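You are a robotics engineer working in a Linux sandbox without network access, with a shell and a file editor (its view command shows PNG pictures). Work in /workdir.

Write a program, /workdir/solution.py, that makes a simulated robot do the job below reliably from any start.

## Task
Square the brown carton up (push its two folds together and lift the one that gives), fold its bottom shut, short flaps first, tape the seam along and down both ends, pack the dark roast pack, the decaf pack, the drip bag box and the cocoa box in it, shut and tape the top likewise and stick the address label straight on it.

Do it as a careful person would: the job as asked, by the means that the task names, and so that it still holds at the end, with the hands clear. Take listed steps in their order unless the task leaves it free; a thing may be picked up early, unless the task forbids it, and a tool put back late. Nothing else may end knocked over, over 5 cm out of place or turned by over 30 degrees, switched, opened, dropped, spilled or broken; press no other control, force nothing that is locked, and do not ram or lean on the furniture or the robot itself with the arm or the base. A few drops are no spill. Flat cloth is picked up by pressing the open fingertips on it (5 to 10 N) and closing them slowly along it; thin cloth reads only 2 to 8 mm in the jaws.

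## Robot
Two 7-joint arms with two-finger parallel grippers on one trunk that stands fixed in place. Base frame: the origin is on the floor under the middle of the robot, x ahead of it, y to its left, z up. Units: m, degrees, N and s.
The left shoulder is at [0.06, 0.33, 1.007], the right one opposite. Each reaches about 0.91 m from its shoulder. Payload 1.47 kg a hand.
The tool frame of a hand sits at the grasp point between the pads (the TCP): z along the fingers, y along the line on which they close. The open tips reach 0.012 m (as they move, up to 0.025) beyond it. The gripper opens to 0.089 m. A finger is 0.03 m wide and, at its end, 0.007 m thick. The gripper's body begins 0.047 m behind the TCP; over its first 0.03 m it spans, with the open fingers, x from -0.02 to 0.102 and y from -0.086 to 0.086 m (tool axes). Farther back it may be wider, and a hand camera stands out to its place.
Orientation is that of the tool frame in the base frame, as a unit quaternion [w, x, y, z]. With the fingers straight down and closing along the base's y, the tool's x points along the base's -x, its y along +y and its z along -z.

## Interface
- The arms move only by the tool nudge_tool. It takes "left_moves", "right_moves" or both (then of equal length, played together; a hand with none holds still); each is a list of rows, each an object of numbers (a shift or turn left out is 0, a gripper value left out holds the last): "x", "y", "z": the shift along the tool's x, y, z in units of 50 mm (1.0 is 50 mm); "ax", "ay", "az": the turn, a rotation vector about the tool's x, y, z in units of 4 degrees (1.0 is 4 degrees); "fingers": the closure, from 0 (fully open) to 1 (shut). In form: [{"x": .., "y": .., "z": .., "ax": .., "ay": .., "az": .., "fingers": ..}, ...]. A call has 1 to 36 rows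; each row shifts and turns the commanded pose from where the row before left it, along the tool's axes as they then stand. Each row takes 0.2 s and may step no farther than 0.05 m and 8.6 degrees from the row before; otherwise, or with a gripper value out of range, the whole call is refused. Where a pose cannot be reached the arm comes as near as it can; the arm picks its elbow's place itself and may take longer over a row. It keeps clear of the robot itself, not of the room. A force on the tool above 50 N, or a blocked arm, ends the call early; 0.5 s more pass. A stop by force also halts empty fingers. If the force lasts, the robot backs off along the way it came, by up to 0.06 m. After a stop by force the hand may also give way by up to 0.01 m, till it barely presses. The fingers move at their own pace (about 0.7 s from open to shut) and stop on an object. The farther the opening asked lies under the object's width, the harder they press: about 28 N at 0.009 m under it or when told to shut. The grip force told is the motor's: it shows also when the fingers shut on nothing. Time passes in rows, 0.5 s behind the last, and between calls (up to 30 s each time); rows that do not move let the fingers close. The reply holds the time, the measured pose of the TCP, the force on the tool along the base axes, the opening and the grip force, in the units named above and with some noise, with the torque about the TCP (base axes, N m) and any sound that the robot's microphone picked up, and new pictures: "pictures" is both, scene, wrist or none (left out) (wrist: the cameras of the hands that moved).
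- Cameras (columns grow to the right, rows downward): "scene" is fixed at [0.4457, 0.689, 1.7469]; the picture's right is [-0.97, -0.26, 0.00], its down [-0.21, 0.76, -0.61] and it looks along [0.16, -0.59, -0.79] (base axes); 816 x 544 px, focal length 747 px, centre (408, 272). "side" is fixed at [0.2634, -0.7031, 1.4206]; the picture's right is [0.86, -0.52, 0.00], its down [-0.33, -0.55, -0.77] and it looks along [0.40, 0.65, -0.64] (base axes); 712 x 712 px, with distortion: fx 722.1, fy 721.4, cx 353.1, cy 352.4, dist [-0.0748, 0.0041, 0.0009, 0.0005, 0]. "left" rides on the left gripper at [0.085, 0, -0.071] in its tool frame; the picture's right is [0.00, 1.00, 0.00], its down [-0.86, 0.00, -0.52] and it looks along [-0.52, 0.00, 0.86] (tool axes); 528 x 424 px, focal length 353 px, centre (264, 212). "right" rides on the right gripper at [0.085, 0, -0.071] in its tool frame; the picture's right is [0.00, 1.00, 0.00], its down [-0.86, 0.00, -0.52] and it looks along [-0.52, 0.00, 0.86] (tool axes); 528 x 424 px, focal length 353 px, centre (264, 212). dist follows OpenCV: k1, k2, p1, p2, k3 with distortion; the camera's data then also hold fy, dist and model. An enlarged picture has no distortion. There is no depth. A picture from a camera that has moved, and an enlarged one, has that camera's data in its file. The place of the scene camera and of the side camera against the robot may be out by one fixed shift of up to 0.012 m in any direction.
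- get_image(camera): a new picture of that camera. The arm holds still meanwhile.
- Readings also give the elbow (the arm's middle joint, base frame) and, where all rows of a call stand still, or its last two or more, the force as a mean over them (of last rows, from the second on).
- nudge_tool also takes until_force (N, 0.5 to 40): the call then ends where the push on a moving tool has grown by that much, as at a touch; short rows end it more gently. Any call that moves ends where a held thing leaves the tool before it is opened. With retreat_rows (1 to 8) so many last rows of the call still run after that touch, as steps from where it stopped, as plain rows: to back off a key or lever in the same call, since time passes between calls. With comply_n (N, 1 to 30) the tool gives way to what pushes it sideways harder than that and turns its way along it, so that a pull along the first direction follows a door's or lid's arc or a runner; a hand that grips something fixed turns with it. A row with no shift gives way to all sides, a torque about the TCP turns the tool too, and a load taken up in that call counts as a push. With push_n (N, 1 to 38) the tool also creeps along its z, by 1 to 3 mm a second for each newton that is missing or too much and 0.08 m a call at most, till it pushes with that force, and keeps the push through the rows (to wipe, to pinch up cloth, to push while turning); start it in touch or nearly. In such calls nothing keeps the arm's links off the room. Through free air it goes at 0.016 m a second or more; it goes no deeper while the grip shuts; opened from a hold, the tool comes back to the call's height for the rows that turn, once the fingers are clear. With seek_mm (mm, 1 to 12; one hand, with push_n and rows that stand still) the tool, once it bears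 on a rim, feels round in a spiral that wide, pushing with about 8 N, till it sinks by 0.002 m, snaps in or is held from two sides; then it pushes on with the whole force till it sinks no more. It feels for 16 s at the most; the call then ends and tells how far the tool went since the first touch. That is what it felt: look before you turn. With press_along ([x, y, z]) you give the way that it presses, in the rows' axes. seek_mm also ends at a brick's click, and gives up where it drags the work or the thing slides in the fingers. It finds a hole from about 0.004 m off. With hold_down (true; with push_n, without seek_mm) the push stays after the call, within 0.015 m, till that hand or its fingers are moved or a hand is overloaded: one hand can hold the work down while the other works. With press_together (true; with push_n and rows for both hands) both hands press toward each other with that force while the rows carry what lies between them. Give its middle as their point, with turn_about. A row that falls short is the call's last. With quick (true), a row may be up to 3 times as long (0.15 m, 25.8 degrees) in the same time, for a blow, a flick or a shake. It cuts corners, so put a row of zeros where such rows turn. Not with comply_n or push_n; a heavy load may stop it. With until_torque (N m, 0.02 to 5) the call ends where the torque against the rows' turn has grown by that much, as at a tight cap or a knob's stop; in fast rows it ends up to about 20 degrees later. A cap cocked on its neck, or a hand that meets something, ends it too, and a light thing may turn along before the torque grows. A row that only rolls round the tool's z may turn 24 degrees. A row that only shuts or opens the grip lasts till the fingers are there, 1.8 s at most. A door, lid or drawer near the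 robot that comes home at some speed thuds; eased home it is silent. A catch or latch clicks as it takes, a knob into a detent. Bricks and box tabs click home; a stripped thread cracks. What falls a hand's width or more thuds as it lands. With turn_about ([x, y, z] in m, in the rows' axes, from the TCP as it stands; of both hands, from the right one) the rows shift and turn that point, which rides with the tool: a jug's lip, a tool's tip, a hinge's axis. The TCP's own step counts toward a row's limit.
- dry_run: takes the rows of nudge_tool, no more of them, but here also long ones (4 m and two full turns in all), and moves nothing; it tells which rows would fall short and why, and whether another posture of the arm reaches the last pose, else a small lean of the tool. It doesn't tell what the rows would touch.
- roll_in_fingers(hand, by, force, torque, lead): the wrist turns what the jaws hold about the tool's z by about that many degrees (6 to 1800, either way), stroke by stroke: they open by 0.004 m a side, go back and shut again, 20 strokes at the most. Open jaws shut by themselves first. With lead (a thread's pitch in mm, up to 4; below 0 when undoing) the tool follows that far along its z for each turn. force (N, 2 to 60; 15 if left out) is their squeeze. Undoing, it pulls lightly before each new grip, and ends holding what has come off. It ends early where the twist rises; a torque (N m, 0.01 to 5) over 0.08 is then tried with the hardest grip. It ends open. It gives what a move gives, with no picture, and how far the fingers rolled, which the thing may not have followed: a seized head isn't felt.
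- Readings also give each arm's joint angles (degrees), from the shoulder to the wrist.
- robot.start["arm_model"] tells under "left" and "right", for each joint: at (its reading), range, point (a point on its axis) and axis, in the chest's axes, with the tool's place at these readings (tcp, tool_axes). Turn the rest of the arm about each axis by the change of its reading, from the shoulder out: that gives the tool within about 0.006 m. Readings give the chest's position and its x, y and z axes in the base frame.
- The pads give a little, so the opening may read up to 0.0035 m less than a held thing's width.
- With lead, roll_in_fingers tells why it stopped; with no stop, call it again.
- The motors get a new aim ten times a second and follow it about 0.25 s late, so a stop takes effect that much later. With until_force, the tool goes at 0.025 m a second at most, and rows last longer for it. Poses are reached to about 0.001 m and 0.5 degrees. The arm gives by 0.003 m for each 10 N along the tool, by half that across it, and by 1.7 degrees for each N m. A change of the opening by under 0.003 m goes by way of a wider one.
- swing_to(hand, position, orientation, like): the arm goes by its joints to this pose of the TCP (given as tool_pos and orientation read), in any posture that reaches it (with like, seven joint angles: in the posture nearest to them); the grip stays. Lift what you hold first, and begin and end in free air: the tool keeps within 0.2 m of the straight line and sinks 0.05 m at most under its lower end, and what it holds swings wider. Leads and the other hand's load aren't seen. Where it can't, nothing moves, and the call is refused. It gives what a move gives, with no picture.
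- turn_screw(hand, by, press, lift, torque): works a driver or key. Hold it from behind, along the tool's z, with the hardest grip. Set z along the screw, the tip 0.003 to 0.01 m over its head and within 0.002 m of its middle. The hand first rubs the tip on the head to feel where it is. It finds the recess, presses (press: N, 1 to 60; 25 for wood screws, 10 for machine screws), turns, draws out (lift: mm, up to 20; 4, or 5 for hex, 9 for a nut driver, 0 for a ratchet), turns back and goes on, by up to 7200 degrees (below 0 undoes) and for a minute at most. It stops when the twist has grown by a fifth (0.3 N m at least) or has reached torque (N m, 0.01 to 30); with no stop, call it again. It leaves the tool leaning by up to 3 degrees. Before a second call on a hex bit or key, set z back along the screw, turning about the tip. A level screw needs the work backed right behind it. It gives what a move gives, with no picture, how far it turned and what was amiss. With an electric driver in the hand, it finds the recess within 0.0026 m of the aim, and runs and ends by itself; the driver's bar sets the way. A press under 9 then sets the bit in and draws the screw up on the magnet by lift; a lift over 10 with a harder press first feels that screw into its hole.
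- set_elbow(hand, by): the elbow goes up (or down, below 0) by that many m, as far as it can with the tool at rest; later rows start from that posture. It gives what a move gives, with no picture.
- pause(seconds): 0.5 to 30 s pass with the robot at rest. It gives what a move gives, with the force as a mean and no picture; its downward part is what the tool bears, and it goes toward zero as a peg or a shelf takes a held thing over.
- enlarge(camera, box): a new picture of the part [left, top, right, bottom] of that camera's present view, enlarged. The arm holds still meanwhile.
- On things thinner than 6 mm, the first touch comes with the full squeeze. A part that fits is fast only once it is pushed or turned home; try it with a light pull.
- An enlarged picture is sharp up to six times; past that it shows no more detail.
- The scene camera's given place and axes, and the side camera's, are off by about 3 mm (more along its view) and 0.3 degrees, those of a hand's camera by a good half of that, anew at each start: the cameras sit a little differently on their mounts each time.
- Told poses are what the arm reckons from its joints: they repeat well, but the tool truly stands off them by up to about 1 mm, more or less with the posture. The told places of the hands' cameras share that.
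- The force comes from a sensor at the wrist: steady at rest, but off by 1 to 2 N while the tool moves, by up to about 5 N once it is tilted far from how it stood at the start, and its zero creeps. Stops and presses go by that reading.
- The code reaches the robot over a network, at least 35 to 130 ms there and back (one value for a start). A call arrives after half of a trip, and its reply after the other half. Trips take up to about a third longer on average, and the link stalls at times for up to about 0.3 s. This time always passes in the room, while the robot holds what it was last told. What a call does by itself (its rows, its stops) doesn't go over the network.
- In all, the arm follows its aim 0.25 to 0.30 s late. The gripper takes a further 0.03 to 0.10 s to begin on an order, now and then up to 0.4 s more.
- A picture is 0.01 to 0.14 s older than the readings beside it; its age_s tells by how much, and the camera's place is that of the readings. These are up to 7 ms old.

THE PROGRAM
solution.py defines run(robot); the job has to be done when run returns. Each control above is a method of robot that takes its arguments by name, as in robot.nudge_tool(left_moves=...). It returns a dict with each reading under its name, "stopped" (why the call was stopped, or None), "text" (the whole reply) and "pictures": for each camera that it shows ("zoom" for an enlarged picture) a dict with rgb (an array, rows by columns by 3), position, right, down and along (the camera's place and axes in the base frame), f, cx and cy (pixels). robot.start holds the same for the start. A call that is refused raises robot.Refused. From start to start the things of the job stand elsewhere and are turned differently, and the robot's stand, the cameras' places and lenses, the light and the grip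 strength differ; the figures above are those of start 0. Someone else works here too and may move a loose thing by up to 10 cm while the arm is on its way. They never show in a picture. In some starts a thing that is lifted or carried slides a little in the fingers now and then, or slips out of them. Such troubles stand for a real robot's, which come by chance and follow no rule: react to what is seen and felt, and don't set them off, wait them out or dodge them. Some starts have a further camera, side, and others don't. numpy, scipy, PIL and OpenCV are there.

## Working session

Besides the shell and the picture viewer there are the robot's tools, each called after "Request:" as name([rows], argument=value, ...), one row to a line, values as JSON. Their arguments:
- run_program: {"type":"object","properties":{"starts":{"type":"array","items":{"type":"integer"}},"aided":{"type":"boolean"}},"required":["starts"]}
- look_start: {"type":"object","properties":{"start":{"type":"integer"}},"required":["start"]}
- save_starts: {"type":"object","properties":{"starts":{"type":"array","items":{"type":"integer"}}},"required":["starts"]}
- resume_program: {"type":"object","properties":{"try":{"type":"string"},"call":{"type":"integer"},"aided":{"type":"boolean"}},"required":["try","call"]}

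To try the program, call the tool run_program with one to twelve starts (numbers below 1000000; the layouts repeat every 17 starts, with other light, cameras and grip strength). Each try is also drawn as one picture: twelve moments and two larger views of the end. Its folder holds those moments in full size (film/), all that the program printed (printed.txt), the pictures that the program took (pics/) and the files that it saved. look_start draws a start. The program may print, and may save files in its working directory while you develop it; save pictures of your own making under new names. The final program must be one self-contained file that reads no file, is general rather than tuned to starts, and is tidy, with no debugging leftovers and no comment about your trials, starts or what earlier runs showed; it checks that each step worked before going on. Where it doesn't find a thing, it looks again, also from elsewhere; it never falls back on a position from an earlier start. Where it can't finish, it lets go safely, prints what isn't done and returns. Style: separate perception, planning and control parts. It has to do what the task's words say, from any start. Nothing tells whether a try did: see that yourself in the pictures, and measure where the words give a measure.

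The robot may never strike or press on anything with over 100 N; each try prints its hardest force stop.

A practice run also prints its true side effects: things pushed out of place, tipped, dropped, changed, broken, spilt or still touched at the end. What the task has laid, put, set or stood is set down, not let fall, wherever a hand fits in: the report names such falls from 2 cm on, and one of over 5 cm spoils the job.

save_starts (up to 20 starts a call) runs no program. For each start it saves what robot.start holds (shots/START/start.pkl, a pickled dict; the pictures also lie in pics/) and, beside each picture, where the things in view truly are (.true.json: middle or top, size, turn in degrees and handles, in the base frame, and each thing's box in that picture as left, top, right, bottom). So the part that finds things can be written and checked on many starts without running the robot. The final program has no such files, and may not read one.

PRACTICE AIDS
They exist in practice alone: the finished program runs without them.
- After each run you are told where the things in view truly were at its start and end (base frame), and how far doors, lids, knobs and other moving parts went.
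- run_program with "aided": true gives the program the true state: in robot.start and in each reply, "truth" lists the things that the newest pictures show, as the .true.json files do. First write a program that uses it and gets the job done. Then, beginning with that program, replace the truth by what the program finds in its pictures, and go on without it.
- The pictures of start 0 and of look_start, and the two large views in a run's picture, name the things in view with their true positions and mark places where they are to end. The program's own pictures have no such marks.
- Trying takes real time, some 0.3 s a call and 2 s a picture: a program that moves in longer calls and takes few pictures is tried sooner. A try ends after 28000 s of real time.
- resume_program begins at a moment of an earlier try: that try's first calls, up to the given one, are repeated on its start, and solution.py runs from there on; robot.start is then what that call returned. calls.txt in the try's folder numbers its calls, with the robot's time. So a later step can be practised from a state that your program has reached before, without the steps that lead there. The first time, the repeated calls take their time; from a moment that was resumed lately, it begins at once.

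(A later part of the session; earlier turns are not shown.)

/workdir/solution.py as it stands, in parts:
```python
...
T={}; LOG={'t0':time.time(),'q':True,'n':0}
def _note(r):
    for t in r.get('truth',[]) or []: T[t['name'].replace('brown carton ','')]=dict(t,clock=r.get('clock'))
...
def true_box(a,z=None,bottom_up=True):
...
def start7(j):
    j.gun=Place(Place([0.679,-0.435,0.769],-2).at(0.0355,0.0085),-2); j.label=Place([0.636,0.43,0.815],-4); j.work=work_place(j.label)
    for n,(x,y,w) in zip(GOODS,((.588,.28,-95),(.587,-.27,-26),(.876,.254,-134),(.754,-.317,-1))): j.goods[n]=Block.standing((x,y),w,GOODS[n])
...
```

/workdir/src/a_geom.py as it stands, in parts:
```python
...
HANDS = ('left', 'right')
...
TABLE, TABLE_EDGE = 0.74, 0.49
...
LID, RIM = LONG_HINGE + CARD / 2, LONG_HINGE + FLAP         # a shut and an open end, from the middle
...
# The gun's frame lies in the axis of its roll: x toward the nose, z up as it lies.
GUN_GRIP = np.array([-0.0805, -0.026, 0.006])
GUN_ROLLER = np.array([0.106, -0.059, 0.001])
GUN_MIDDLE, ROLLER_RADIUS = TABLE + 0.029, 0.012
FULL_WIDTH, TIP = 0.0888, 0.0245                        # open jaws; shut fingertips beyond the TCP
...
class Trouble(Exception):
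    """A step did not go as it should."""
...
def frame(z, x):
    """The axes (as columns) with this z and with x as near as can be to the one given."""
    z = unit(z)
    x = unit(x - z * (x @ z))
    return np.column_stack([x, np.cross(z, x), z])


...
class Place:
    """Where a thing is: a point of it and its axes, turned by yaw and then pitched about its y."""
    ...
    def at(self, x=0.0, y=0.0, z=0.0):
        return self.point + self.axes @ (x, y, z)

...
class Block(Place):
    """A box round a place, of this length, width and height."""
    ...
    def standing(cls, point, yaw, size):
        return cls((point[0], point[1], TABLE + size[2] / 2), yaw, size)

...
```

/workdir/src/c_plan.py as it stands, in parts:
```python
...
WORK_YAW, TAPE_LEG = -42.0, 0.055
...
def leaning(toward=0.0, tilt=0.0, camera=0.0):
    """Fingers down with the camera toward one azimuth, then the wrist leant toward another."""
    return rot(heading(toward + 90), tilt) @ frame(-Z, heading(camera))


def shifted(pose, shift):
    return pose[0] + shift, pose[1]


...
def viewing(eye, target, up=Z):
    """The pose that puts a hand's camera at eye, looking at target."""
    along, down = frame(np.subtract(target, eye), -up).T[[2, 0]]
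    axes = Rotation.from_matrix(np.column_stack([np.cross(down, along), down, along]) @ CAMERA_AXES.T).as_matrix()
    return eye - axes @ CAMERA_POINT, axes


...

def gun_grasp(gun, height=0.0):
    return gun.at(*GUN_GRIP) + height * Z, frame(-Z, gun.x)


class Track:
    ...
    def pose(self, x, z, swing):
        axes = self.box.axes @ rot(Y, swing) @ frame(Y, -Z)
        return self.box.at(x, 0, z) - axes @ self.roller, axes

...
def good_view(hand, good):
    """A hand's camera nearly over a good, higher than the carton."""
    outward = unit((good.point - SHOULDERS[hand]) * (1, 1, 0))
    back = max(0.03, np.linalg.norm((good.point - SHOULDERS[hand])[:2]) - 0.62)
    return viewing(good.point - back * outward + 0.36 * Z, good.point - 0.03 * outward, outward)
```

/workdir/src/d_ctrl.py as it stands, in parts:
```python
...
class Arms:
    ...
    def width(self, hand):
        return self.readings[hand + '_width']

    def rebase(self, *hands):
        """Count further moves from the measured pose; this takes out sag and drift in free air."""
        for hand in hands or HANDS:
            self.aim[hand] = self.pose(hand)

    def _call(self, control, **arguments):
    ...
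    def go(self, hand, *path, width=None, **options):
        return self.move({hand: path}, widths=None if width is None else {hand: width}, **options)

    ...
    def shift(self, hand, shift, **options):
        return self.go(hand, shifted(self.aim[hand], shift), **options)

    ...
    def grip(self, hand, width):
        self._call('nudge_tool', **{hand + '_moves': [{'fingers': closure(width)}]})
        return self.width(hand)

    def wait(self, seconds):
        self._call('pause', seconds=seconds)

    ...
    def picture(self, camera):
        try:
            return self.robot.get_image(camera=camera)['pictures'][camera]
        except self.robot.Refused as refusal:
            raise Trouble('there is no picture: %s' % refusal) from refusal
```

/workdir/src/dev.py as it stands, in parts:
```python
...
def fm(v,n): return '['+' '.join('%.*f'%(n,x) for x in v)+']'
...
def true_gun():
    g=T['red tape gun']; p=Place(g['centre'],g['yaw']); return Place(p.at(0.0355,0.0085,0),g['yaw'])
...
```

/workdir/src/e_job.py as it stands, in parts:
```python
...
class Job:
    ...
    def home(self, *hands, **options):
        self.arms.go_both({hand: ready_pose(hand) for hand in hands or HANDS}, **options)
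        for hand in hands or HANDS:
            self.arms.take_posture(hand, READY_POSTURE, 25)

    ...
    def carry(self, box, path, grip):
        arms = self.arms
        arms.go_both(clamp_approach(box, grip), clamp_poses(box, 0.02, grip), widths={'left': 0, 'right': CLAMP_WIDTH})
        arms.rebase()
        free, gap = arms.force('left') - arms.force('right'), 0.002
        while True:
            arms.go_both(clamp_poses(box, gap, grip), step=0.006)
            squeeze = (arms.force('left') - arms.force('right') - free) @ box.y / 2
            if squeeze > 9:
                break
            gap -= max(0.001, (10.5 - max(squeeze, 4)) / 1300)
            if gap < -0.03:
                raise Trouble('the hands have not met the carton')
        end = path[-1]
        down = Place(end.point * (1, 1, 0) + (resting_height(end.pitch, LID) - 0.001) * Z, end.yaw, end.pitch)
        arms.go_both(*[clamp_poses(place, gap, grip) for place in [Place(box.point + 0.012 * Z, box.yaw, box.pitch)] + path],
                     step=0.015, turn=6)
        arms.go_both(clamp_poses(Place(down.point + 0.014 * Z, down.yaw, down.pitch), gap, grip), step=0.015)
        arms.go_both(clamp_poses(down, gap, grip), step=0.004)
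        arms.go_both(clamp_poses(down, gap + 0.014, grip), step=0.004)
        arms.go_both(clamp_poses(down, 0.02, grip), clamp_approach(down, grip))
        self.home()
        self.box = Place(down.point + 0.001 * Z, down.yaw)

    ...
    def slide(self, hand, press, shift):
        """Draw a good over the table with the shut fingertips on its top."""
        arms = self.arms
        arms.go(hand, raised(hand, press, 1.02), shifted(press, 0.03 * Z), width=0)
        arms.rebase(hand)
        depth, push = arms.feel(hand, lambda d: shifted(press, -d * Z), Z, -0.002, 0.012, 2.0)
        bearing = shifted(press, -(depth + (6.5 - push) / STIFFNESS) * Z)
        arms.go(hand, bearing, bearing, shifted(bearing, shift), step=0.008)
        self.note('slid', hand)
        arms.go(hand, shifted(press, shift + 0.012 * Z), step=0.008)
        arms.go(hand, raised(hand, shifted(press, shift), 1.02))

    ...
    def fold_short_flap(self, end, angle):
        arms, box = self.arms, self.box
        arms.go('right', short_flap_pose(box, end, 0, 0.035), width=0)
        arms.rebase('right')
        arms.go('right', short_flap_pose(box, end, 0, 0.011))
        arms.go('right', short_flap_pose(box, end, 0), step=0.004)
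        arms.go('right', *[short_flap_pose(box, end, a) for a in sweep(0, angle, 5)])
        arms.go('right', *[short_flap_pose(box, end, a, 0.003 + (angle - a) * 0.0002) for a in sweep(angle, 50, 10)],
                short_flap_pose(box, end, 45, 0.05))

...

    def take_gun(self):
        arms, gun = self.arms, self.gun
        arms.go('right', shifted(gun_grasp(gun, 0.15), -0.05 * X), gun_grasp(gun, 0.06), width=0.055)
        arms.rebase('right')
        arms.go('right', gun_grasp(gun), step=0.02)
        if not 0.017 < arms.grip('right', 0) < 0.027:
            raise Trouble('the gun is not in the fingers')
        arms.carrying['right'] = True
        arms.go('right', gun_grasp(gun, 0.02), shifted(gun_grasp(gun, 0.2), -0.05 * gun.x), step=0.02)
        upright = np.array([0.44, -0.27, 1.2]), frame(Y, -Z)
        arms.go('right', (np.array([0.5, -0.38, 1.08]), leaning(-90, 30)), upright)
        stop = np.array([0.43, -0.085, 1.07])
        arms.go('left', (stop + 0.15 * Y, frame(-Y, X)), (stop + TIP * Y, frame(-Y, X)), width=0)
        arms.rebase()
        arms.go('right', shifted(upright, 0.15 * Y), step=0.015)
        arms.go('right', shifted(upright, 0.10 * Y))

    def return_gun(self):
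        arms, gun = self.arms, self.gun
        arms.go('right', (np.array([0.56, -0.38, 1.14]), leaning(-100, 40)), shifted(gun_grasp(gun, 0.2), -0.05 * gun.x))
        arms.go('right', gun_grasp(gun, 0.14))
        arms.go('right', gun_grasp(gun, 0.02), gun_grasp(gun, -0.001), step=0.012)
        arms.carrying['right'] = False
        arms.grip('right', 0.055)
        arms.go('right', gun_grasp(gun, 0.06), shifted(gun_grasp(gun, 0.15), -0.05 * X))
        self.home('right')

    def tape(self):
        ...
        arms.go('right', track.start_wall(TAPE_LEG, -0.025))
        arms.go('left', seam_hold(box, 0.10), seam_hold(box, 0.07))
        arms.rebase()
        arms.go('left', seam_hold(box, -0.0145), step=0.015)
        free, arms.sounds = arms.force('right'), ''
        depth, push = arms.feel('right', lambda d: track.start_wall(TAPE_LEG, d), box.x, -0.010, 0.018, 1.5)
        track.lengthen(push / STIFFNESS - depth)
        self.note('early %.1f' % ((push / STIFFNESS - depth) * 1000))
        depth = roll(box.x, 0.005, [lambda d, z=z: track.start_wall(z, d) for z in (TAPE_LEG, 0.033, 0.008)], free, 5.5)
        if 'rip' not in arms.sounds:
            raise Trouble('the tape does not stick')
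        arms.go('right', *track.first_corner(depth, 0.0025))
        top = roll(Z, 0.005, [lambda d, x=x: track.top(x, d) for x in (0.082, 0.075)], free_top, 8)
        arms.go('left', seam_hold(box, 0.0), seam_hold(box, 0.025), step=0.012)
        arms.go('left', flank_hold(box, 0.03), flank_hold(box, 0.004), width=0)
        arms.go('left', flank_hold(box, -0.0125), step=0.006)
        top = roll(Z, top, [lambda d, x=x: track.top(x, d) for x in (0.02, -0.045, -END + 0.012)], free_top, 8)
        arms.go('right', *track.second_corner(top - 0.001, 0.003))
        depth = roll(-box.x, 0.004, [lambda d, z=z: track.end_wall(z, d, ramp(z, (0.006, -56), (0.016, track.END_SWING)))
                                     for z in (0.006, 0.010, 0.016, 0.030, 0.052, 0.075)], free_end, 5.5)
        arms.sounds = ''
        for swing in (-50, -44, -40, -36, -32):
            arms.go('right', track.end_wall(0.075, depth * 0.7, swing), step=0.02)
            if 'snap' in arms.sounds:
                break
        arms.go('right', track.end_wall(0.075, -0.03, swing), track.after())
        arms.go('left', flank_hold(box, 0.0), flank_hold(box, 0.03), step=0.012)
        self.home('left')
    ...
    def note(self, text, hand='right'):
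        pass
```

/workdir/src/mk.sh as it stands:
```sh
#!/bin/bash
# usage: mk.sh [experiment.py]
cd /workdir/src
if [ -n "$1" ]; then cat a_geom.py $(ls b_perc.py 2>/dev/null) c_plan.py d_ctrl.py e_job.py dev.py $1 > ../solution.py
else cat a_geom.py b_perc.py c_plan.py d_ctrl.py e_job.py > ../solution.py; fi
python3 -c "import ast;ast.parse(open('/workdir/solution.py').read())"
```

View /workdir/v/a.png

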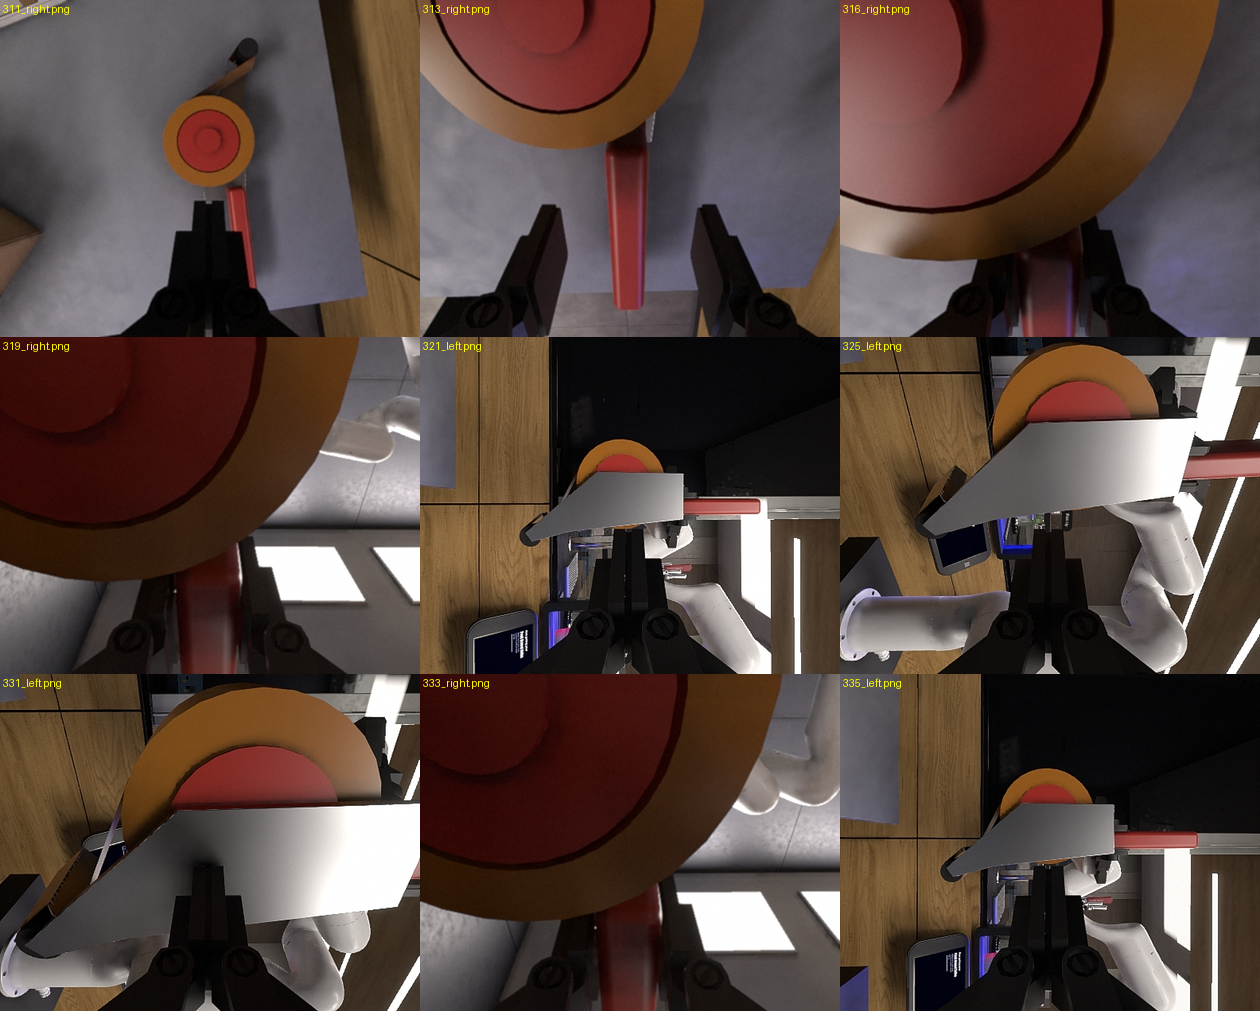

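```bash
cd /workdir/src; python3 - <<'E'
p=open('e_job.py').read()
a=p.index("    def take_gun(self"); b=p.index("    def return_gun(self")
p=p[:a]+'''    def take_gun(self):
        arms, gun = self.arms, self.gun
        arms.go('right', shifted(gun_grasp(gun, 0.15), -0.05 * X), gun_grasp(gun, 0.06), width=0.055)
        arms.settle('right')
        arms.go('right', gun_grasp(gun), step=0.02)
        if not 0.017 < arms.grip('right', 0) < 0.027:
            raise Trouble('the gun is not in the fingers')
        arms.carrying['right'] = True
        arms.go('right', gun_grasp(gun, 0.02), shifted(gun_grasp(gun, 0.2), -0.05 * gun.x), step=0.02)
        arms.go('right', GUN_WAYPOINT, GUN_HANGING)
        self.straighten_gun()

    def straighten_gun(self):
        """The gun's weight turns it in the fingers; turn it back against the left fingertips."""
        arms = self.arms
        arms.go('left', shifted(GUN_STOP, 0.12 * Y), GUN_STOP, width=0)
        arms.settle()
        for _ in range(6):
            gap = arms.pose('left')[0][1] - TIP - arms.pose('right')[0][1] - GUN_PLATE
            if gap < 0.001:
                break
            if not arms.shift('right', gap * Y, guard=14):
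                raise Trouble('the gun does not straighten')
            self.note('gap %.1f' % (gap * 1000))
        arms.shift('right', -0.05 * Y)

'''+p[b:]
p=p.replace("arms.rebase('right')","arms.settle('right')").replace("arms.rebase(hand)","arms.settle(hand)").replace("arms.rebase()","arms.settle()")
open('e_job.py','w').write(p)
p=open('d_ctrl.py').read()
p=p.replace('''        """Count further moves from the measured pose; this takes out sag and drift in free air."""
        for hand in hands or HANDS:
            self.aim[hand] = self.pose(hand)
''','''        """Count further moves from the measured pose."""
        for hand in hands or HANDS:
            self.aim[hand] = self.pose(hand)

    def settle(self, *hands):
        """Come to rest in free air and take out the arm's sag and drift."""
        self.wait(0.5)
        self.rebase(*hands)
''')
open('d_ctrl.py','w').write(p)
p=open('c_plan.py').read()
p=p.replace('''def gun_grasp(gun''','''GUN_WAYPOINT = np.array([0.50, -0.38, 1.08]), leaning(-90, 30)
GUN_HANGING = np.array([0.44, -0.27, 1.20]), frame(Y, -Z)
GUN_STOP = np.array([0.428, -0.06, 1.10]), frame(-Y, X)          # the left hand, facing its side plate
GUN_PLATE = GUN_MIDDLE + GUN_GRIP[2] - TABLE                     # that plate, from the gripping TCP


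def gun_grasp(gun''')
open('c_plan.py','w').write(p)
p=open('a_geom.py').read()
p=p.replace("[-0.0805, -0.026, 0.006]","[-0.079, -0.026, 0.006]")
open('a_geom.py','w').write(p)
E
cat > x8.py <<'E'
def run(robot):
    _note(robot.start); j=Job(robot); a=j.arms; start7(j)
    try:
        box=j.box=true_box(a,TABLE+LID); j.gun=Place(Place([0.681,-0.436,0.769],-2).at(0.0355,0.0085),-2)
        j.take_gun(); a.picture('right'); print(T['red tape gun'],a.pose('right')[0]); j.tape(); j.return_gun()
        a.go('left',viewing(box.at(-0.30,0.05,0.2),box.at(-0.11,0,0.0))); a.picture('left'); j.home('left')
        a.go('right',viewing(box.at(0.26,-0.2,0.22),box.at(0.11,0,0.0))); a.picture('right'); j.home('right')
    except Trouble as e: print('TROUBLE',e); a.picture('scene')
E
./mk.sh x8.py; cd ..; python3 - <<'E'
p=open('solution.py').read()
p=p.replace("for z in (TAPE_LEG, 0.033, 0.008)]","for z in (0.055,0.055,0.052,0.049,0.045,0.04,0.035,0.03,0.022,0.015, 0.008)]")
p=p.replace("for z in (0.006, 0.010, 0.016, 0.030, 0.052, 0.075)]","for z in (0.006, 0.010, 0.016,0.023, 0.030,0.035,0.04,0.045,0.05,0.055,0.06,0.068, 0.075)]")
open('solution.py','w').write(p)
E
```

```text
(no output)
```

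Request:
resume_program(try="049_start7", call=258, aided=true)

```text
start 7: the program ran to its end; ended at 544 s after 7 calls; force stops 0; side effects: none; picture: runs/053_start7/film.png
truly, at the start (base frame, m): brown carton middle [0.655, 0.1, 0.742], turned -90.0 degrees; dark roast pack middle [0.588, 0.28, 0.762], turned -95.0 degrees; brown carton inside top [0.605, 0.099, 0.838], turned -90.0 degrees; decaf pack middle [0.587, -0.27, 0.762], turned -26.0 degrees; drip bag box middle [0.876, 0.254, 0.76], turned -134.0 degrees; cocoa box middle [0.754, -0.317, 0.761], turned -1.0 degrees; address label middle [0.636, 0.43, 0.815], turned -94.0 degrees; brown carton back bottom flap middle [0.551, -0.091, 0.752], turned to 0.0 degrees (shut 90.0, open 0.0); brown carton right bottom flap middle [0.555, -0.106, 0.745], turned to -0.0 degrees (shut 90.0, open 0.0); brown carton back wall middle [0.655, -0.09, 0.752], turned to 178.0 degrees (shut 90.0, open 0.0); brown carton right wall middle [0.655, -0.106, 0.745], turned to 2.0 degrees (shut 90.0, open 0.0); brown carton front bottom flap middle [0.551, 0.099, 0.742], turned to 0.0 degrees (shut 90.0, open 0.0); brown carton left bottom flap middle [0.555, 0.114, 0.749], turned to 0.0 degrees (shut 90.0, open 0.0); brown carton left wall middle [0.654, 0.115, 0.749], turned to 2.0 degrees (shut 90.0, open 0.0); brown carton back top flap middle [0.759, -0.09, 0.752], turned to 0.0 degrees (shut 90.0, open 0.0); brown carton right top flap middle [0.755, -0.105, 0.745], turned to -0.0 degrees (shut 90.0, open 0.0)
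truly, at the end (base frame, m): brown carton middle [0.677, 0.034, 0.797], turned -42.0 degrees; address label middle [0.636, 0.43, 0.815], turned -94.0 degrees; red tape gun middle [0.653, -0.458, 0.769], turned 11.0 degrees; brown carton back wall middle [0.552, -0.114, 0.797], turned to 91.7 degrees (shut 90.0, open 0.0); brown carton back top flap middle [0.578, -0.086, 0.882], turned to 52.7 degrees (shut 90.0, open 0.0); brown carton right wall middle [0.698, -0.114, 0.797], turned to 88.3 degrees (shut 90.0, open 0.0); brown carton right top flap middle [0.661, -0.083, 0.85], turned to 88.9 degrees (shut 90.0, open 0.0); brown carton left top flap middle [0.568, 0.003, 0.85], turned to 88.8 degrees (shut 90.0, open 0.0); label feeder middle [0.664, 0.429, 0.777], turned -94.0 degrees; brown carton left wall middle [0.531, 0.034, 0.797], turned to 88.3 degrees (shut 90.0, open 0.0); brown carton front top flap middle [0.652, 0.007, 0.884], turned to 49.3 degrees (shut 90.0, open 0.0)
truly, parts that move: brown carton back bottom flap turns from 90 (shut) to 0 (open) degrees: 0 at the start, 0 to 0 on the way, 0 at the end; brown carton right bottom flap turns from 90 (shut) to 0 (open) degrees: -0 at the start, -0 to -0 on the way, -0 at the end; brown carton back wall turns from 90 (shut) to 0 (open) degrees: 178 at the start, 91.7 to 178 on the way, 91.7 at the end; brown carton right wall turns from 90 (shut) to 0 (open) degrees: 2 at the start, 2 to 88.3 on the way, 88.3 at the end; brown carton front bottom flap turns from 90 (shut) to 0 (open) degrees: 0 at the start, 0 to 0 on the way, 0 at the end; brown carton left bottom flap turns from 90 (shut) to 0 (open) degrees: 0 at the start, 0 to 0 on the way, 0 at the end; brown carton left wall turns from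 90 (shut) to 0 (open) degrees: 2 at the start, 2 to 88.3 on the way, 88.3 at the end; brown carton back top flap turns from 90 (shut) to 0 (open) degrees: 0 at the start, 0 to 52.7 on the way, 52.7 at the end
1 pic scene C[677 34 797] y-42 t90 kt=53 ft=49 lt=89 rt=89 rw=88
      true box [ 0.6145 -0.04    0.797 ] -42.0 [('back wall', [0.552, -0.114, 0.797], 91.7), ('left wall', [0.531, 0.034, 0.797], 88.3), ('right wall', [0.698, -0.114, 0.797], 88.3)]
2 t536.8/6 r[636 -453 835] F[0.3 0.0 0.5] w56 q[-7 31 -6 97 4 52 -12] 
       C[677 34 797] y-42 t90 kt=53 ft=49 lt=89 rt=89 rw=88
3 t537.9/7  
4 t539.9/9 r[637 -453 776] F[0.4 0.2 -0.1] w55 q[-7 37 -6 98 5 45 -13] 
5 t541.1/11 r[637 -452 775] F[0.4 0.1 -0.1] w22 q[-7 37 -6 98 5 45 -13] 
6 t543.5/15 r[603 -451 923] F[0.7 0.2 2.0] w0 q[-6 19 -7 101 3 61 -12] !! stopped in row 10 (right hand): the held thing left the tool; the commanded pose is now the measured one
TROUBLE a thing has slipped out of the fingers
7 pic scene C[677 34 797] y-42 t90 kt=53 ft=49 lt=89 rt=89 rw=88
```

```bash
cd /workdir; grep -v '^      C' runs/053_start7/printed.txt | sed -e 's/ q\[[^]]*\]//; s/ el \[.*//' | cut -c1-150 | sed -n '5,100p' | paste -sd' ' | sed 's/ \([0-9]* t[0-9]\)/\n\1/g' | sed 's/  */ /g' | cut -c1-200
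```

```text
3 t537.9/7 
4 t539.9/9 r[637 -453 776] F[0.4 0.2 -0.1] w55 
5 t541.1/11 r[637 -452 775] F[0.4 0.1 -0.1] w22 
6 t543.5/15 r[603 -451 923] F[0.7 0.2 2.0] w0 !! stopped in row 10 (right hand): the held thing left the tool; the commanded pose is now the measured TROUBLE a thing has slipped out of the fingers 7 p
```

```bash
cd /workdir; ls runs/053_start7/film; python3 - <<'E'
from PIL import Image
import glob
fs=sorted(glob.glob('/workdir/runs/053_start7/film/*.png'))[4:]
o=Image.new('RGB',(1280,640))
for i,f in enumerate(fs[:8]):
    im=Image.open(f); w,h=im.size; o.paste(im.crop((int(w*.35),int(h*.4),int(w*.35)+320,int(h*.4)+320)),(i%4*320,i//4*320))
o.save('/workdir/v/a.png')
E
grep -h "slip\|slid" runs/0[2-5]*/printed.txt | cut -c1-160 | sort | uniq | head
```

```text
00_532s.png
01_532s.png
02_534s.png
03_534s.png
04_534s.png
05_534s.png
06_544s.png
07_544s.png
08_544s.png
09_544s.png
10_544s.png
11_544s.png
      # slid dev [0.1 2.1 -4.3] [-0.2 0.2 -0.1] tq [-0.03 -0.15 -0.03] el [0.33 -0.32 1.12]
      # slid dev [1.1 -1.1 -4.4] [-0.0 0.5 0.0] tq [0.02 -0.17 -0.02] el [0.34 -0.33 1.12]
      # slid dev [3.7 -1.1 -2.9] [0.2 0.5 0.1] tq [-0.06 0.02 -0.01] el [0.29 0.29 1.19]
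      # slid dev [3.9 -0.3 -3.2] [0.0 0.6 0.0] tq [-0.05 0.06 -0.00] el [0.29 0.29 1.19]
      # slid dev [5.0 -0.4 -3.3] [0.0 0.7 0.0] tq [-0.07 0.13 0.01] el [0.29 0.29 1.19]
TROUBLE a thing has slipped out of the fingers
```

View /workdir/v/a.png

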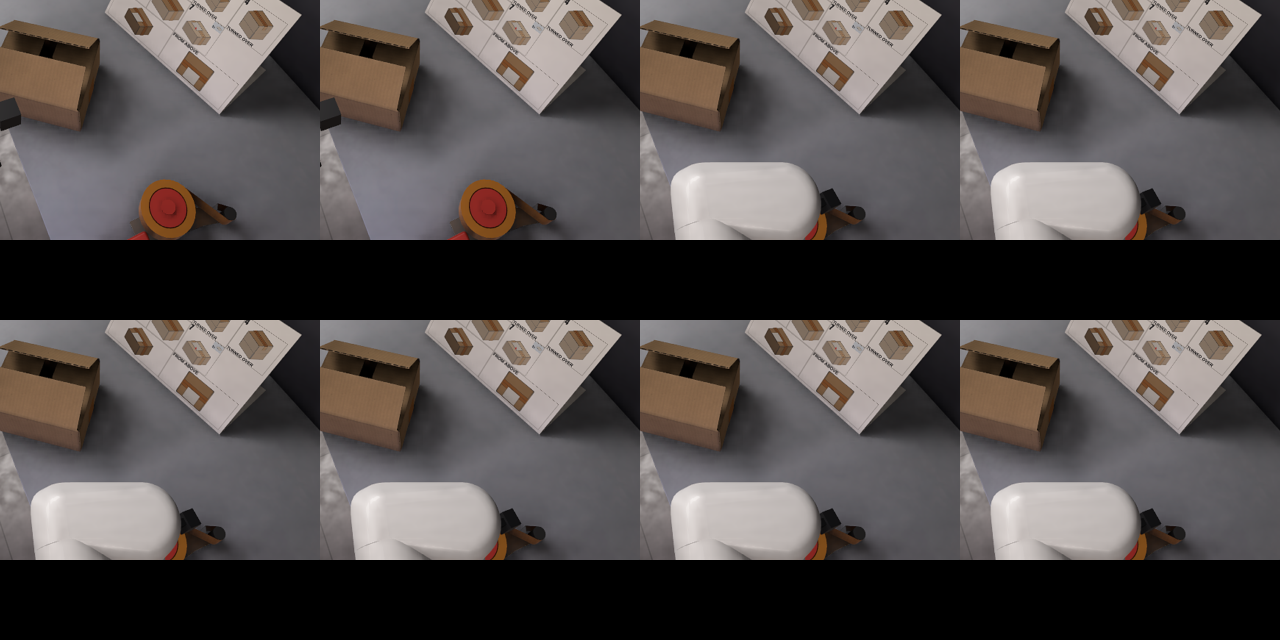

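```bash
cd /workdir/src; cat > x9.py <<'E'
def inhand(a,tag):
    a.picture('right'); g=T['red tape gun']; p,R=a.pose('right')
    c=R.T@(np.array(g['centre'])-p); h=R.T@(np.array(g['handles'][0])-p); d=c-h
    print('   IN',tag,'centre',fm(c*1000,0),'handle',fm(h*1000,0),'pivot %.0f'%math.degrees(math.atan2(d[2],d[0])),'w %.1f f %.1f'%(a.width('right')*1000,a.readings['right_finger_force']))
def run(robot):
    _note(robot.start); j=Job(robot); arms=a=j.arms; start7(j); home=j.gun
    for i in range(7):
      try:
        a.go('right',good_view('right',Block.standing(home.point,0,(0.1,0.1,0.05)))); a.picture('right'); gun=j.gun=true_gun(); print('   IN gun',T['red tape gun']['centre'],T['red tape gun']['yaw'],T['red tape gun']['tilt'])
        if T['red tape gun']['tilt']>5: return
        arms.go('right', shifted(gun_grasp(gun, 0.15), -0.05 * X), gun_grasp(gun, 0.06), width=0.055)
        arms.settle('right')
        arms.go('right', gun_grasp(gun), step=0.02); arms.grip('right', 0); arms.carrying['right']=True; inhand(a,'table')
        arms.go('right', gun_grasp(gun, 0.02), shifted(gun_grasp(gun, 0.2), -0.05 * gun.x), step=0.02); inhand(a,'lifted')
        arms.go('right', GUN_WAYPOINT, GUN_HANGING); inhand(a,'hanging')
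        j.straighten_gun(); inhand(a,'straight'); j.home('left')
        gun=j.gun=home
        arms.go('right', (np.array([0.56, -0.38, 1.14]), leaning(-100, 40)), shifted(gun_grasp(gun, 0.2), -0.05 * gun.x)); inhand(a,'back')
        arms.go('right', gun_grasp(gun, 0.14))
        arms.go('right', gun_grasp(gun, 0.02), gun_grasp(gun, -0.001), step=0.012); inhand(a,'down')
        arms.carrying['right'] = False
        arms.grip('right', 0.055)
        arms.go('right', gun_grasp(gun, 0.06), shifted(gun_grasp(gun, 0.15), -0.05 * X))
      except Trouble as e: print('   IN TROUBLE',e); arms.carrying['right']=False
E
./mk.sh x9.py
```

```text
(no output)
```

Request:
resume_program(try="049_start7", call=258, aided=true)

```text
start 7: the program ran to its end; ended at 865 s after 180 calls; force stops 0; side effects: none; picture: runs/054_start7/film.png
truly, at the start (base frame, m): brown carton middle [0.655, 0.1, 0.742], turned -90.0 degrees; dark roast pack middle [0.588, 0.28, 0.762], turned -95.0 degrees; brown carton inside top [0.605, 0.099, 0.838], turned -90.0 degrees; decaf pack middle [0.587, -0.27, 0.762], turned -26.0 degrees; drip bag box middle [0.876, 0.254, 0.76], turned -134.0 degrees; cocoa box middle [0.754, -0.317, 0.761], turned -1.0 degrees; address label middle [0.636, 0.43, 0.815], turned -94.0 degrees; brown carton back bottom flap middle [0.551, -0.091, 0.752], turned to 0.0 degrees (shut 90.0, open 0.0); brown carton right bottom flap middle [0.555, -0.106, 0.745], turned to -0.0 degrees (shut 90.0, open 0.0); brown carton back wall middle [0.655, -0.09, 0.752], turned to 178.0 degrees (shut 90.0, open 0.0); brown carton right wall middle [0.655, -0.106, 0.745], turned to 2.0 degrees (shut 90.0, open 0.0); brown carton front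 bottom flap middle [0.551, 0.099, 0.742], turned to 0.0 degrees (shut 90.0, open 0.0); brown carton left bottom flap middle [0.555, 0.114, 0.749], turned to 0.0 degrees (shut 90.0, open 0.0); brown carton left wall middle [0.654, 0.115, 0.749], turned to 2.0 degrees (shut 90.0, open 0.0); brown carton back top flap middle [0.759, -0.09, 0.752], turned to 0.0 degrees (shut 90.0, open 0.0); brown carton right top flap middle [0.755, -0.105, 0.745], turned to -0.0 degrees (shut 90.0, open 0.0)
truly, at the end (base frame, m): brown carton middle [0.677, 0.034, 0.797], turned -42.0 degrees; address label middle [0.636, 0.43, 0.815], turned -94.0 degrees; red tape gun middle [0.678, -0.435, 0.769], turned -2.0 degrees; brown carton back wall middle [0.552, -0.114, 0.797], turned to 91.7 degrees (shut 90.0, open 0.0); brown carton back top flap middle [0.578, -0.086, 0.882], turned to 52.7 degrees (shut 90.0, open 0.0); brown carton right wall middle [0.698, -0.114, 0.797], turned to 88.3 degrees (shut 90.0, open 0.0); brown carton right top flap middle [0.661, -0.083, 0.85], turned to 88.9 degrees (shut 90.0, open 0.0); brown carton left top flap middle [0.568, 0.003, 0.85], turned to 88.8 degrees (shut 90.0, open 0.0); label feeder middle [0.664, 0.429, 0.777], turned -94.0 degrees; brown carton left wall middle [0.531, 0.034, 0.797], turned to 88.3 degrees (shut 90.0, open 0.0); brown carton front top flap middle [0.652, 0.007, 0.884], turned to 49.3 degrees (shut 90.0, open 0.0)
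truly, parts that move: brown carton back bottom flap turns from 90 (shut) to 0 (open) degrees: 0 at the start, 0 to 0 on the way, 0 at the end; brown carton right bottom flap turns from 90 (shut) to 0 (open) degrees: -0 at the start, -0 to -0 on the way, -0 at the end; brown carton back wall turns from 90 (shut) to 0 (open) degrees: 178 at the start, 91.7 to 178 on the way, 91.7 at the end; brown carton right wall turns from 90 (shut) to 0 (open) degrees: 2 at the start, 2 to 88.3 on the way, 88.3 at the end; brown carton front bottom flap turns from 90 (shut) to 0 (open) degrees: 0 at the start, 0 to 0 on the way, 0 at the end; brown carton left bottom flap turns from 90 (shut) to 0 (open) degrees: 0 at the start, 0 to 89.8 on the way, 89.8 at the end; brown carton left wall turns from 90 (shut) to 0 (open) degrees: 2 at the start, 2 to 88.3 on the way, 88.3 at the end; brown carton back top flap turns from 90 (shut) to 0 (open) degrees: 0 at the start, 0 to 52.7 on the way, 52.7 at the end
9] F[1.1 0.5 -0.5] w55 q[6 1 -14 121 0 25 -0] 
156 pic right C[677 34 797] y-42 t90 kt=53 ft=49 lb=90 lt=89 rt=89 rw=88
   IN gun [0.678, -0.435, 0.769] -2.0 0
157 t819.2/563 r[633 -451 834] F[0.5 0.3 -0.3] w55 q[-1 31 -13 98 9 52 -16] 
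158 t820.3/565  
159 t821.9/567 r[634 -451 775] F[0.6 0.0 0.1] w55 q[-1 37 -12 99 10 45 -16] 
160 t823.1/568 r[634 -451 775] F[-0.4 0.5 0.6] w22 q[-1 37 -12 99 10 45 -16] 
161 pic right C[677 34 797] y-42 t90 kt=53 ft=49 lb=90 lt=89 rt=89 rw=88
   IN table centre [44 -18 6] handle [-50 -0 6] pivot -0 w 22.1 f 21.1
162 t825.9/575 r[584 -449 974] F[0.5 0.3 -4.1] w22 q[1 14 -15 99 3 68 -13] 
163 pic right C[677 34 797] y-42 t90 kt=53 ft=49 lb=90 lt=89 rt=89 rw=88
   IN lifted centre [45 -17 36] handle [-24 -0 -28] pivot 43 w 22.1 f 21.0
164 t830.2/585 r[442 -269 1200] F[1.5 -0.4 -4.0] w22 q[-10 -7 -19 120 75 116 63] 
165 pic right C[677 34 797] y-42 t90 kt=53 ft=49 lb=90 lt=89 rt=89 rw=88
   IN hanging centre [47 -18 31] handle [-28 0 -25] pivot 37 w 22.1 f 20.6
166 t834.7/596 l[426 -59 1099] F[-0.3 0.8 -0.7] w0 q[110 -29 -74 133 93 44 -45] 
167 t835.7/598  
168 t842.4/609 r[442 -120 1201] F[2.5 -4.1 -2.4] w22 q[2 -16 -8 130 86 94 66] 
      # gap 151.0 dev [-0.6 0.3 -1.8] [-0.0 0.2 0.2] tq [-0.27 0.35 0.04] el [0.03 -0.34 1.30]
169 t843.2/611 r[442 -118 1201] F[2.0 -4.9 -2.5] w22 q[2 -16 -8 130 86 93 66] 
      # gap 3.3 dev [-1.1 -0.5 -2.2] [-0.1 0.3 0.3] tq [-0.32 0.46 0.08] el [0.03 -0.34 1.30]
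170 t844.2/613 r[442 -166 1200] F[1.4 -0.3 -3.8] w22 q[-0 -14 -12 129 82 100 66] 
171 pic right C[677 34 797] y-42 t90 kt=53 ft=49 lb=90 lt=89 rt=89 rw=88
   IN straight centre [45 -17 6] handle [-49 0 7] pivot -0 w 22.1 f 20.7
172 t848.2/623 l[451 298 1079] F[-0.9 0.7 -0.4] w0 q[28 -35 -17 134 -16 60 18] 
173 t849.6/626 l[450 299 1080] F[-0.4 0.9 -0.4] w0 q[1 -33 3 135 1 58 4] 
174 t855.0/636 r[584 -449 974] F[0.6 0.2 -3.8] w22 q[3 14 -18 99 5 68 -14] 
175 pic right C[677 34 797] y-42 t90 kt=53 ft=49 lb=90 lt=89 rt=89 rw=88
   IN back centre [45 -18 10] handle [-48 -0 5] pivot 3 w 22.1 f 21.4
176 t856.8/640 r[634 -450 915] F[0.7 0.2 -4.1] w22 q[2 26 -17 92 8 64 -15] 
177 t859.8/646 r[634 -451 777] F[1.2 0.1 0.4] w22 q[1 37 -15 100 14 44 -19] 
178 pic right C[677 34 797] y-42 t90 kt=53 ft=49 lb=90 lt=89 rt=89 rw=88
   IN down centre [45 -17 8] handle [-49 -0 6] pivot 1 w 22.1 f 20.8
179 t863.1/652 r[633 -450 775] F[0.6 0.3 0.2] w55 q[2 37 -16 99 13 46 -18] 
180 t864.9/654 r[584 -450 925] F[0.7 0.4 0.6] w55 q[4 16 -19 105 6 60 -15]
```

```bash
cd /workdir; grep ' IN \|!!\|# gap' runs/054_start7/printed.txt | sed -e 's/ q\[[^]]*\]//; s/ el \[.*//; s/ dev \[[^]]*\] \[[^]]*\]//' | cut -c1-150
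```

```text
   IN gun [0.681, -0.436, 0.769] -2.0 0
   IN table centre [43 -17 6] handle [-50 0 6] pivot -0 w 22.1 f 21.3
   IN lifted centre [44 -18 35] handle [-24 0 -28] pivot 43 w 22.1 f 21.3
   IN hanging centre [45 -17 34] handle [-26 1 -27] pivot 41 w 22.1 f 20.8
      # gap 151.6 tq [-0.26 0.35 0.07]
      # gap 3.5 tq [-0.31 0.39 0.11]
      # gap 1.2 tq [-0.26 0.33 0.09]
   IN straight centre [44 -17 6] handle [-49 -0 7] pivot -1 w 22.1 f 20.5
   IN back centre [44 -17 8] handle [-50 0 8] pivot 0 w 22.1 f 20.3
   IN down centre [44 -17 7] handle [-50 -0 7] pivot 0 w 22.1 f 20.6
   IN gun [0.679, -0.434, 0.769] -2.0 0
   IN table centre [44 -17 5] handle [-49 -1 5] pivot -0 w 22.1 f 21.0
   IN lifted centre [46 -17 35] handle [-24 0 -28] pivot 42 w 22.1 f 21.5
   IN hanging centre [46 -17 34] handle [-24 -1 -28] pivot 41 w 22.1 f 20.8
      # gap 152.2 tq [-0.26 0.43 0.06]
      # gap 4.5 tq [-0.28 0.46 0.10]
      # gap 1.2 tq [-0.23 0.31 0.11]
   IN straight centre [45 -17 6] handle [-48 -1 7] pivot -1 w 22.1 f 20.8
   IN back centre [45 -18 7] handle [-48 0 7] pivot 0 w 22.1 f 21.2
   IN down centre [45 -17 8] handle [-48 -0 7] pivot 1 w 22.1 f 20.9
   IN gun [0.678, -0.436, 0.769] -2.0 0
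   IN table centre [44 -17 6] handle [-50 0 6] pivot 0 w 22.1 f 20.8
   IN lifted centre [44 -17 35] handle [-24 0 -29] pivot 43 w 22.1 f 20.8
   IN hanging centre [46 -17 34] handle [-25 -0 -27] pivot 41 w 22.1 f 21.1
      # gap 150.8 tq [-0.26 0.36 0.08]
      # gap 3.4 tq [-0.29 0.41 0.11]
      # gap 1.3 tq [-0.31 0.35 0.13]
   IN straight centre [44 -18 6] handle [-50 -0 7] pivot -1 w 22.1 f 20.7
   IN back centre [44 -17 8] handle [-49 -0 7] pivot 0 w 22.1 f 21.4
   IN down centre [44 -17 8] handle [-49 0 7] pivot 0 w 22.1 f 20.9
   IN gun [0.681, -0.436, 0.769] -2.0 0
   IN table centre [42 -17 6] handle [-51 -0 6] pivot -0 w 22.1 f 20.4
   IN lifted centre [44 -18 9] handle [-49 -0 3] pivot 4 w 22.1 f 20.7
   IN hanging centre [46 -17 16] handle [-45 -0 -5] pivot 13 w 22.1 f 20.6
      # gap 152.7 tq [-0.28 0.37 0.11]
      # gap 3.2 tq [-0.28 0.43 0.08]
   IN straight centre [44 -17 7] handle [-49 -0 7] pivot 0 w 22.1 f 20.3
   IN back centre [44 -18 10] handle [-49 -1 6] pivot 2 w 22.1 f 20.7
   IN down centre [44 -17 8] handle [-50 0 7] pivot 1 w 22.1 f 21.0
   IN gun [0.678, -0.436, 0.769] -2.0 0
   IN table centre [44 -18 6] handle [-50 -0 6] pivot -0 w 22.1 f 21.0
   IN lifted centre [45 -17 36] handle [-24 0 -29] pivot 43 w 22.1 f 20.9
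   IN hanging centre [46 -17 31] handle [-29 1 -25] pivot 37 w 22.1 f 20.4
      # gap 151.3 tq [-0.26 0.37 0.05]
      # gap 3.3 tq [-0.27 0.42 0.09]
   IN straight centre [44 -17 6] handle [-49 0 7] pivot -0 w 22.1 f 21.2
   IN back centre [44 -17 9] handle [-48 -0 5] pivot 3 w 22.1 f 20.8
   IN down centre [44 -17 8] handle [-49 -0 6] pivot 1 w 22.1 f 20.4
   IN gun [0.68, -0.436, 0.769] -2.0 0
   IN table centre [44 -18 7] handle [-50 0 7] pivot 0 w 22.1 f 21.0
   IN lifted centre [44 -17 8] handle [-49 -0 6] pivot 1 w 22.1 f 20.9
   IN hanging centre [45 -18 8] handle [-49 -1 5] pivot 2 w 22.1 f 20.8
      # gap 150.4 tq [-0.17 0.34 0.04]
      # gap 2.5 tq [-0.24 0.51 0.06]
      # gap 1.8 tq [-0.23 0.48 0.05]
   IN straight centre [44 -18 7] handle [-50 -1 6] pivot 1 w 22.1 f 21.1
   IN back centre [44 -18 8] handle [-50 0 7] pivot 0 w 22.1 f 21.0
   IN down centre [43 -18 8] handle [-50 0 7] pivot 1 w 22.1 f 20.7
   IN gun [0.678, -0.435, 0.769] -2.0 0
   IN table centre [44 -18 6] handle [-50 -0 6] pivot -0 w 22.1 f 21.1
   IN lifted centre [45 -17 36] handle [-24 -0 -28] pivot 43 w 22.1 f 21.0
   IN hanging centre [47 -18 31] handle [-28 0 -25] pivot 37 w 22.1 f 20.6
      # gap 151.0 tq [-0.27 0.35 0.04]
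      # gap 3.3 tq [-0.32 0.46 0.08]
   IN straight centre [45 -17 6] handle [-49 0 7] pivot -0 w 22.1 f 20.7
   IN back centre [45 -18 10] handle [-48 -0 5] pivot 3 w 22.1 f 21.4
   IN down centre [45 -17 8] handle [-49 -0 6] pivot 1 w 22.1 f 20.8
```

```bash
cd /workdir/src; ./mk.sh x8.py; cd ..; python3 - <<'E'
p=open('solution.py').read()
p=p.replace("for z in (TAPE_LEG, 0.033, 0.008)]","for z in (0.055,0.055,0.052,0.049,0.045,0.04,0.035,0.03,0.022,0.015, 0.008)]")
p=p.replace("for z in (0.006, 0.010, 0.016, 0.030, 0.052, 0.075)]","for z in (0.006, 0.010, 0.016,0.023, 0.030,0.035,0.04,0.045,0.05,0.055,0.06,0.068, 0.075)]")
p=p.replace("j.take_gun(); a.picture('right')","a.go('right',good_view('right',Block.standing(j.gun.point,0,(0.1,0.1,0.05)))); a.picture('right'); j.take_gun(); a.picture('right')")
open('solution.py','w').write(p)
E
cat > dev/log.sh <<'E'
#!/bin/bash
# compact log: log.sh run from to
grep -v '^      C' /workdir/runs/$1_*/printed.txt | sed -e 's/ q\[[^]]*\]//g; s/ el \[.*//; s/ dev \[[^]]*\] \[[^]]*\]//; s/; the commanded pose.*//' | paste -sd' ' | sed 's/ \([0-9]* \(t[0-9]\|pic\)\)/\n\1/g' | sed 's/  */ /g; s/\.[0-9]\/[0-9]*//' | cut -c1-${4:-170} | sed -n "$2,$3p"
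E
chmod +x dev/log.sh
```

```text
(no output)
```

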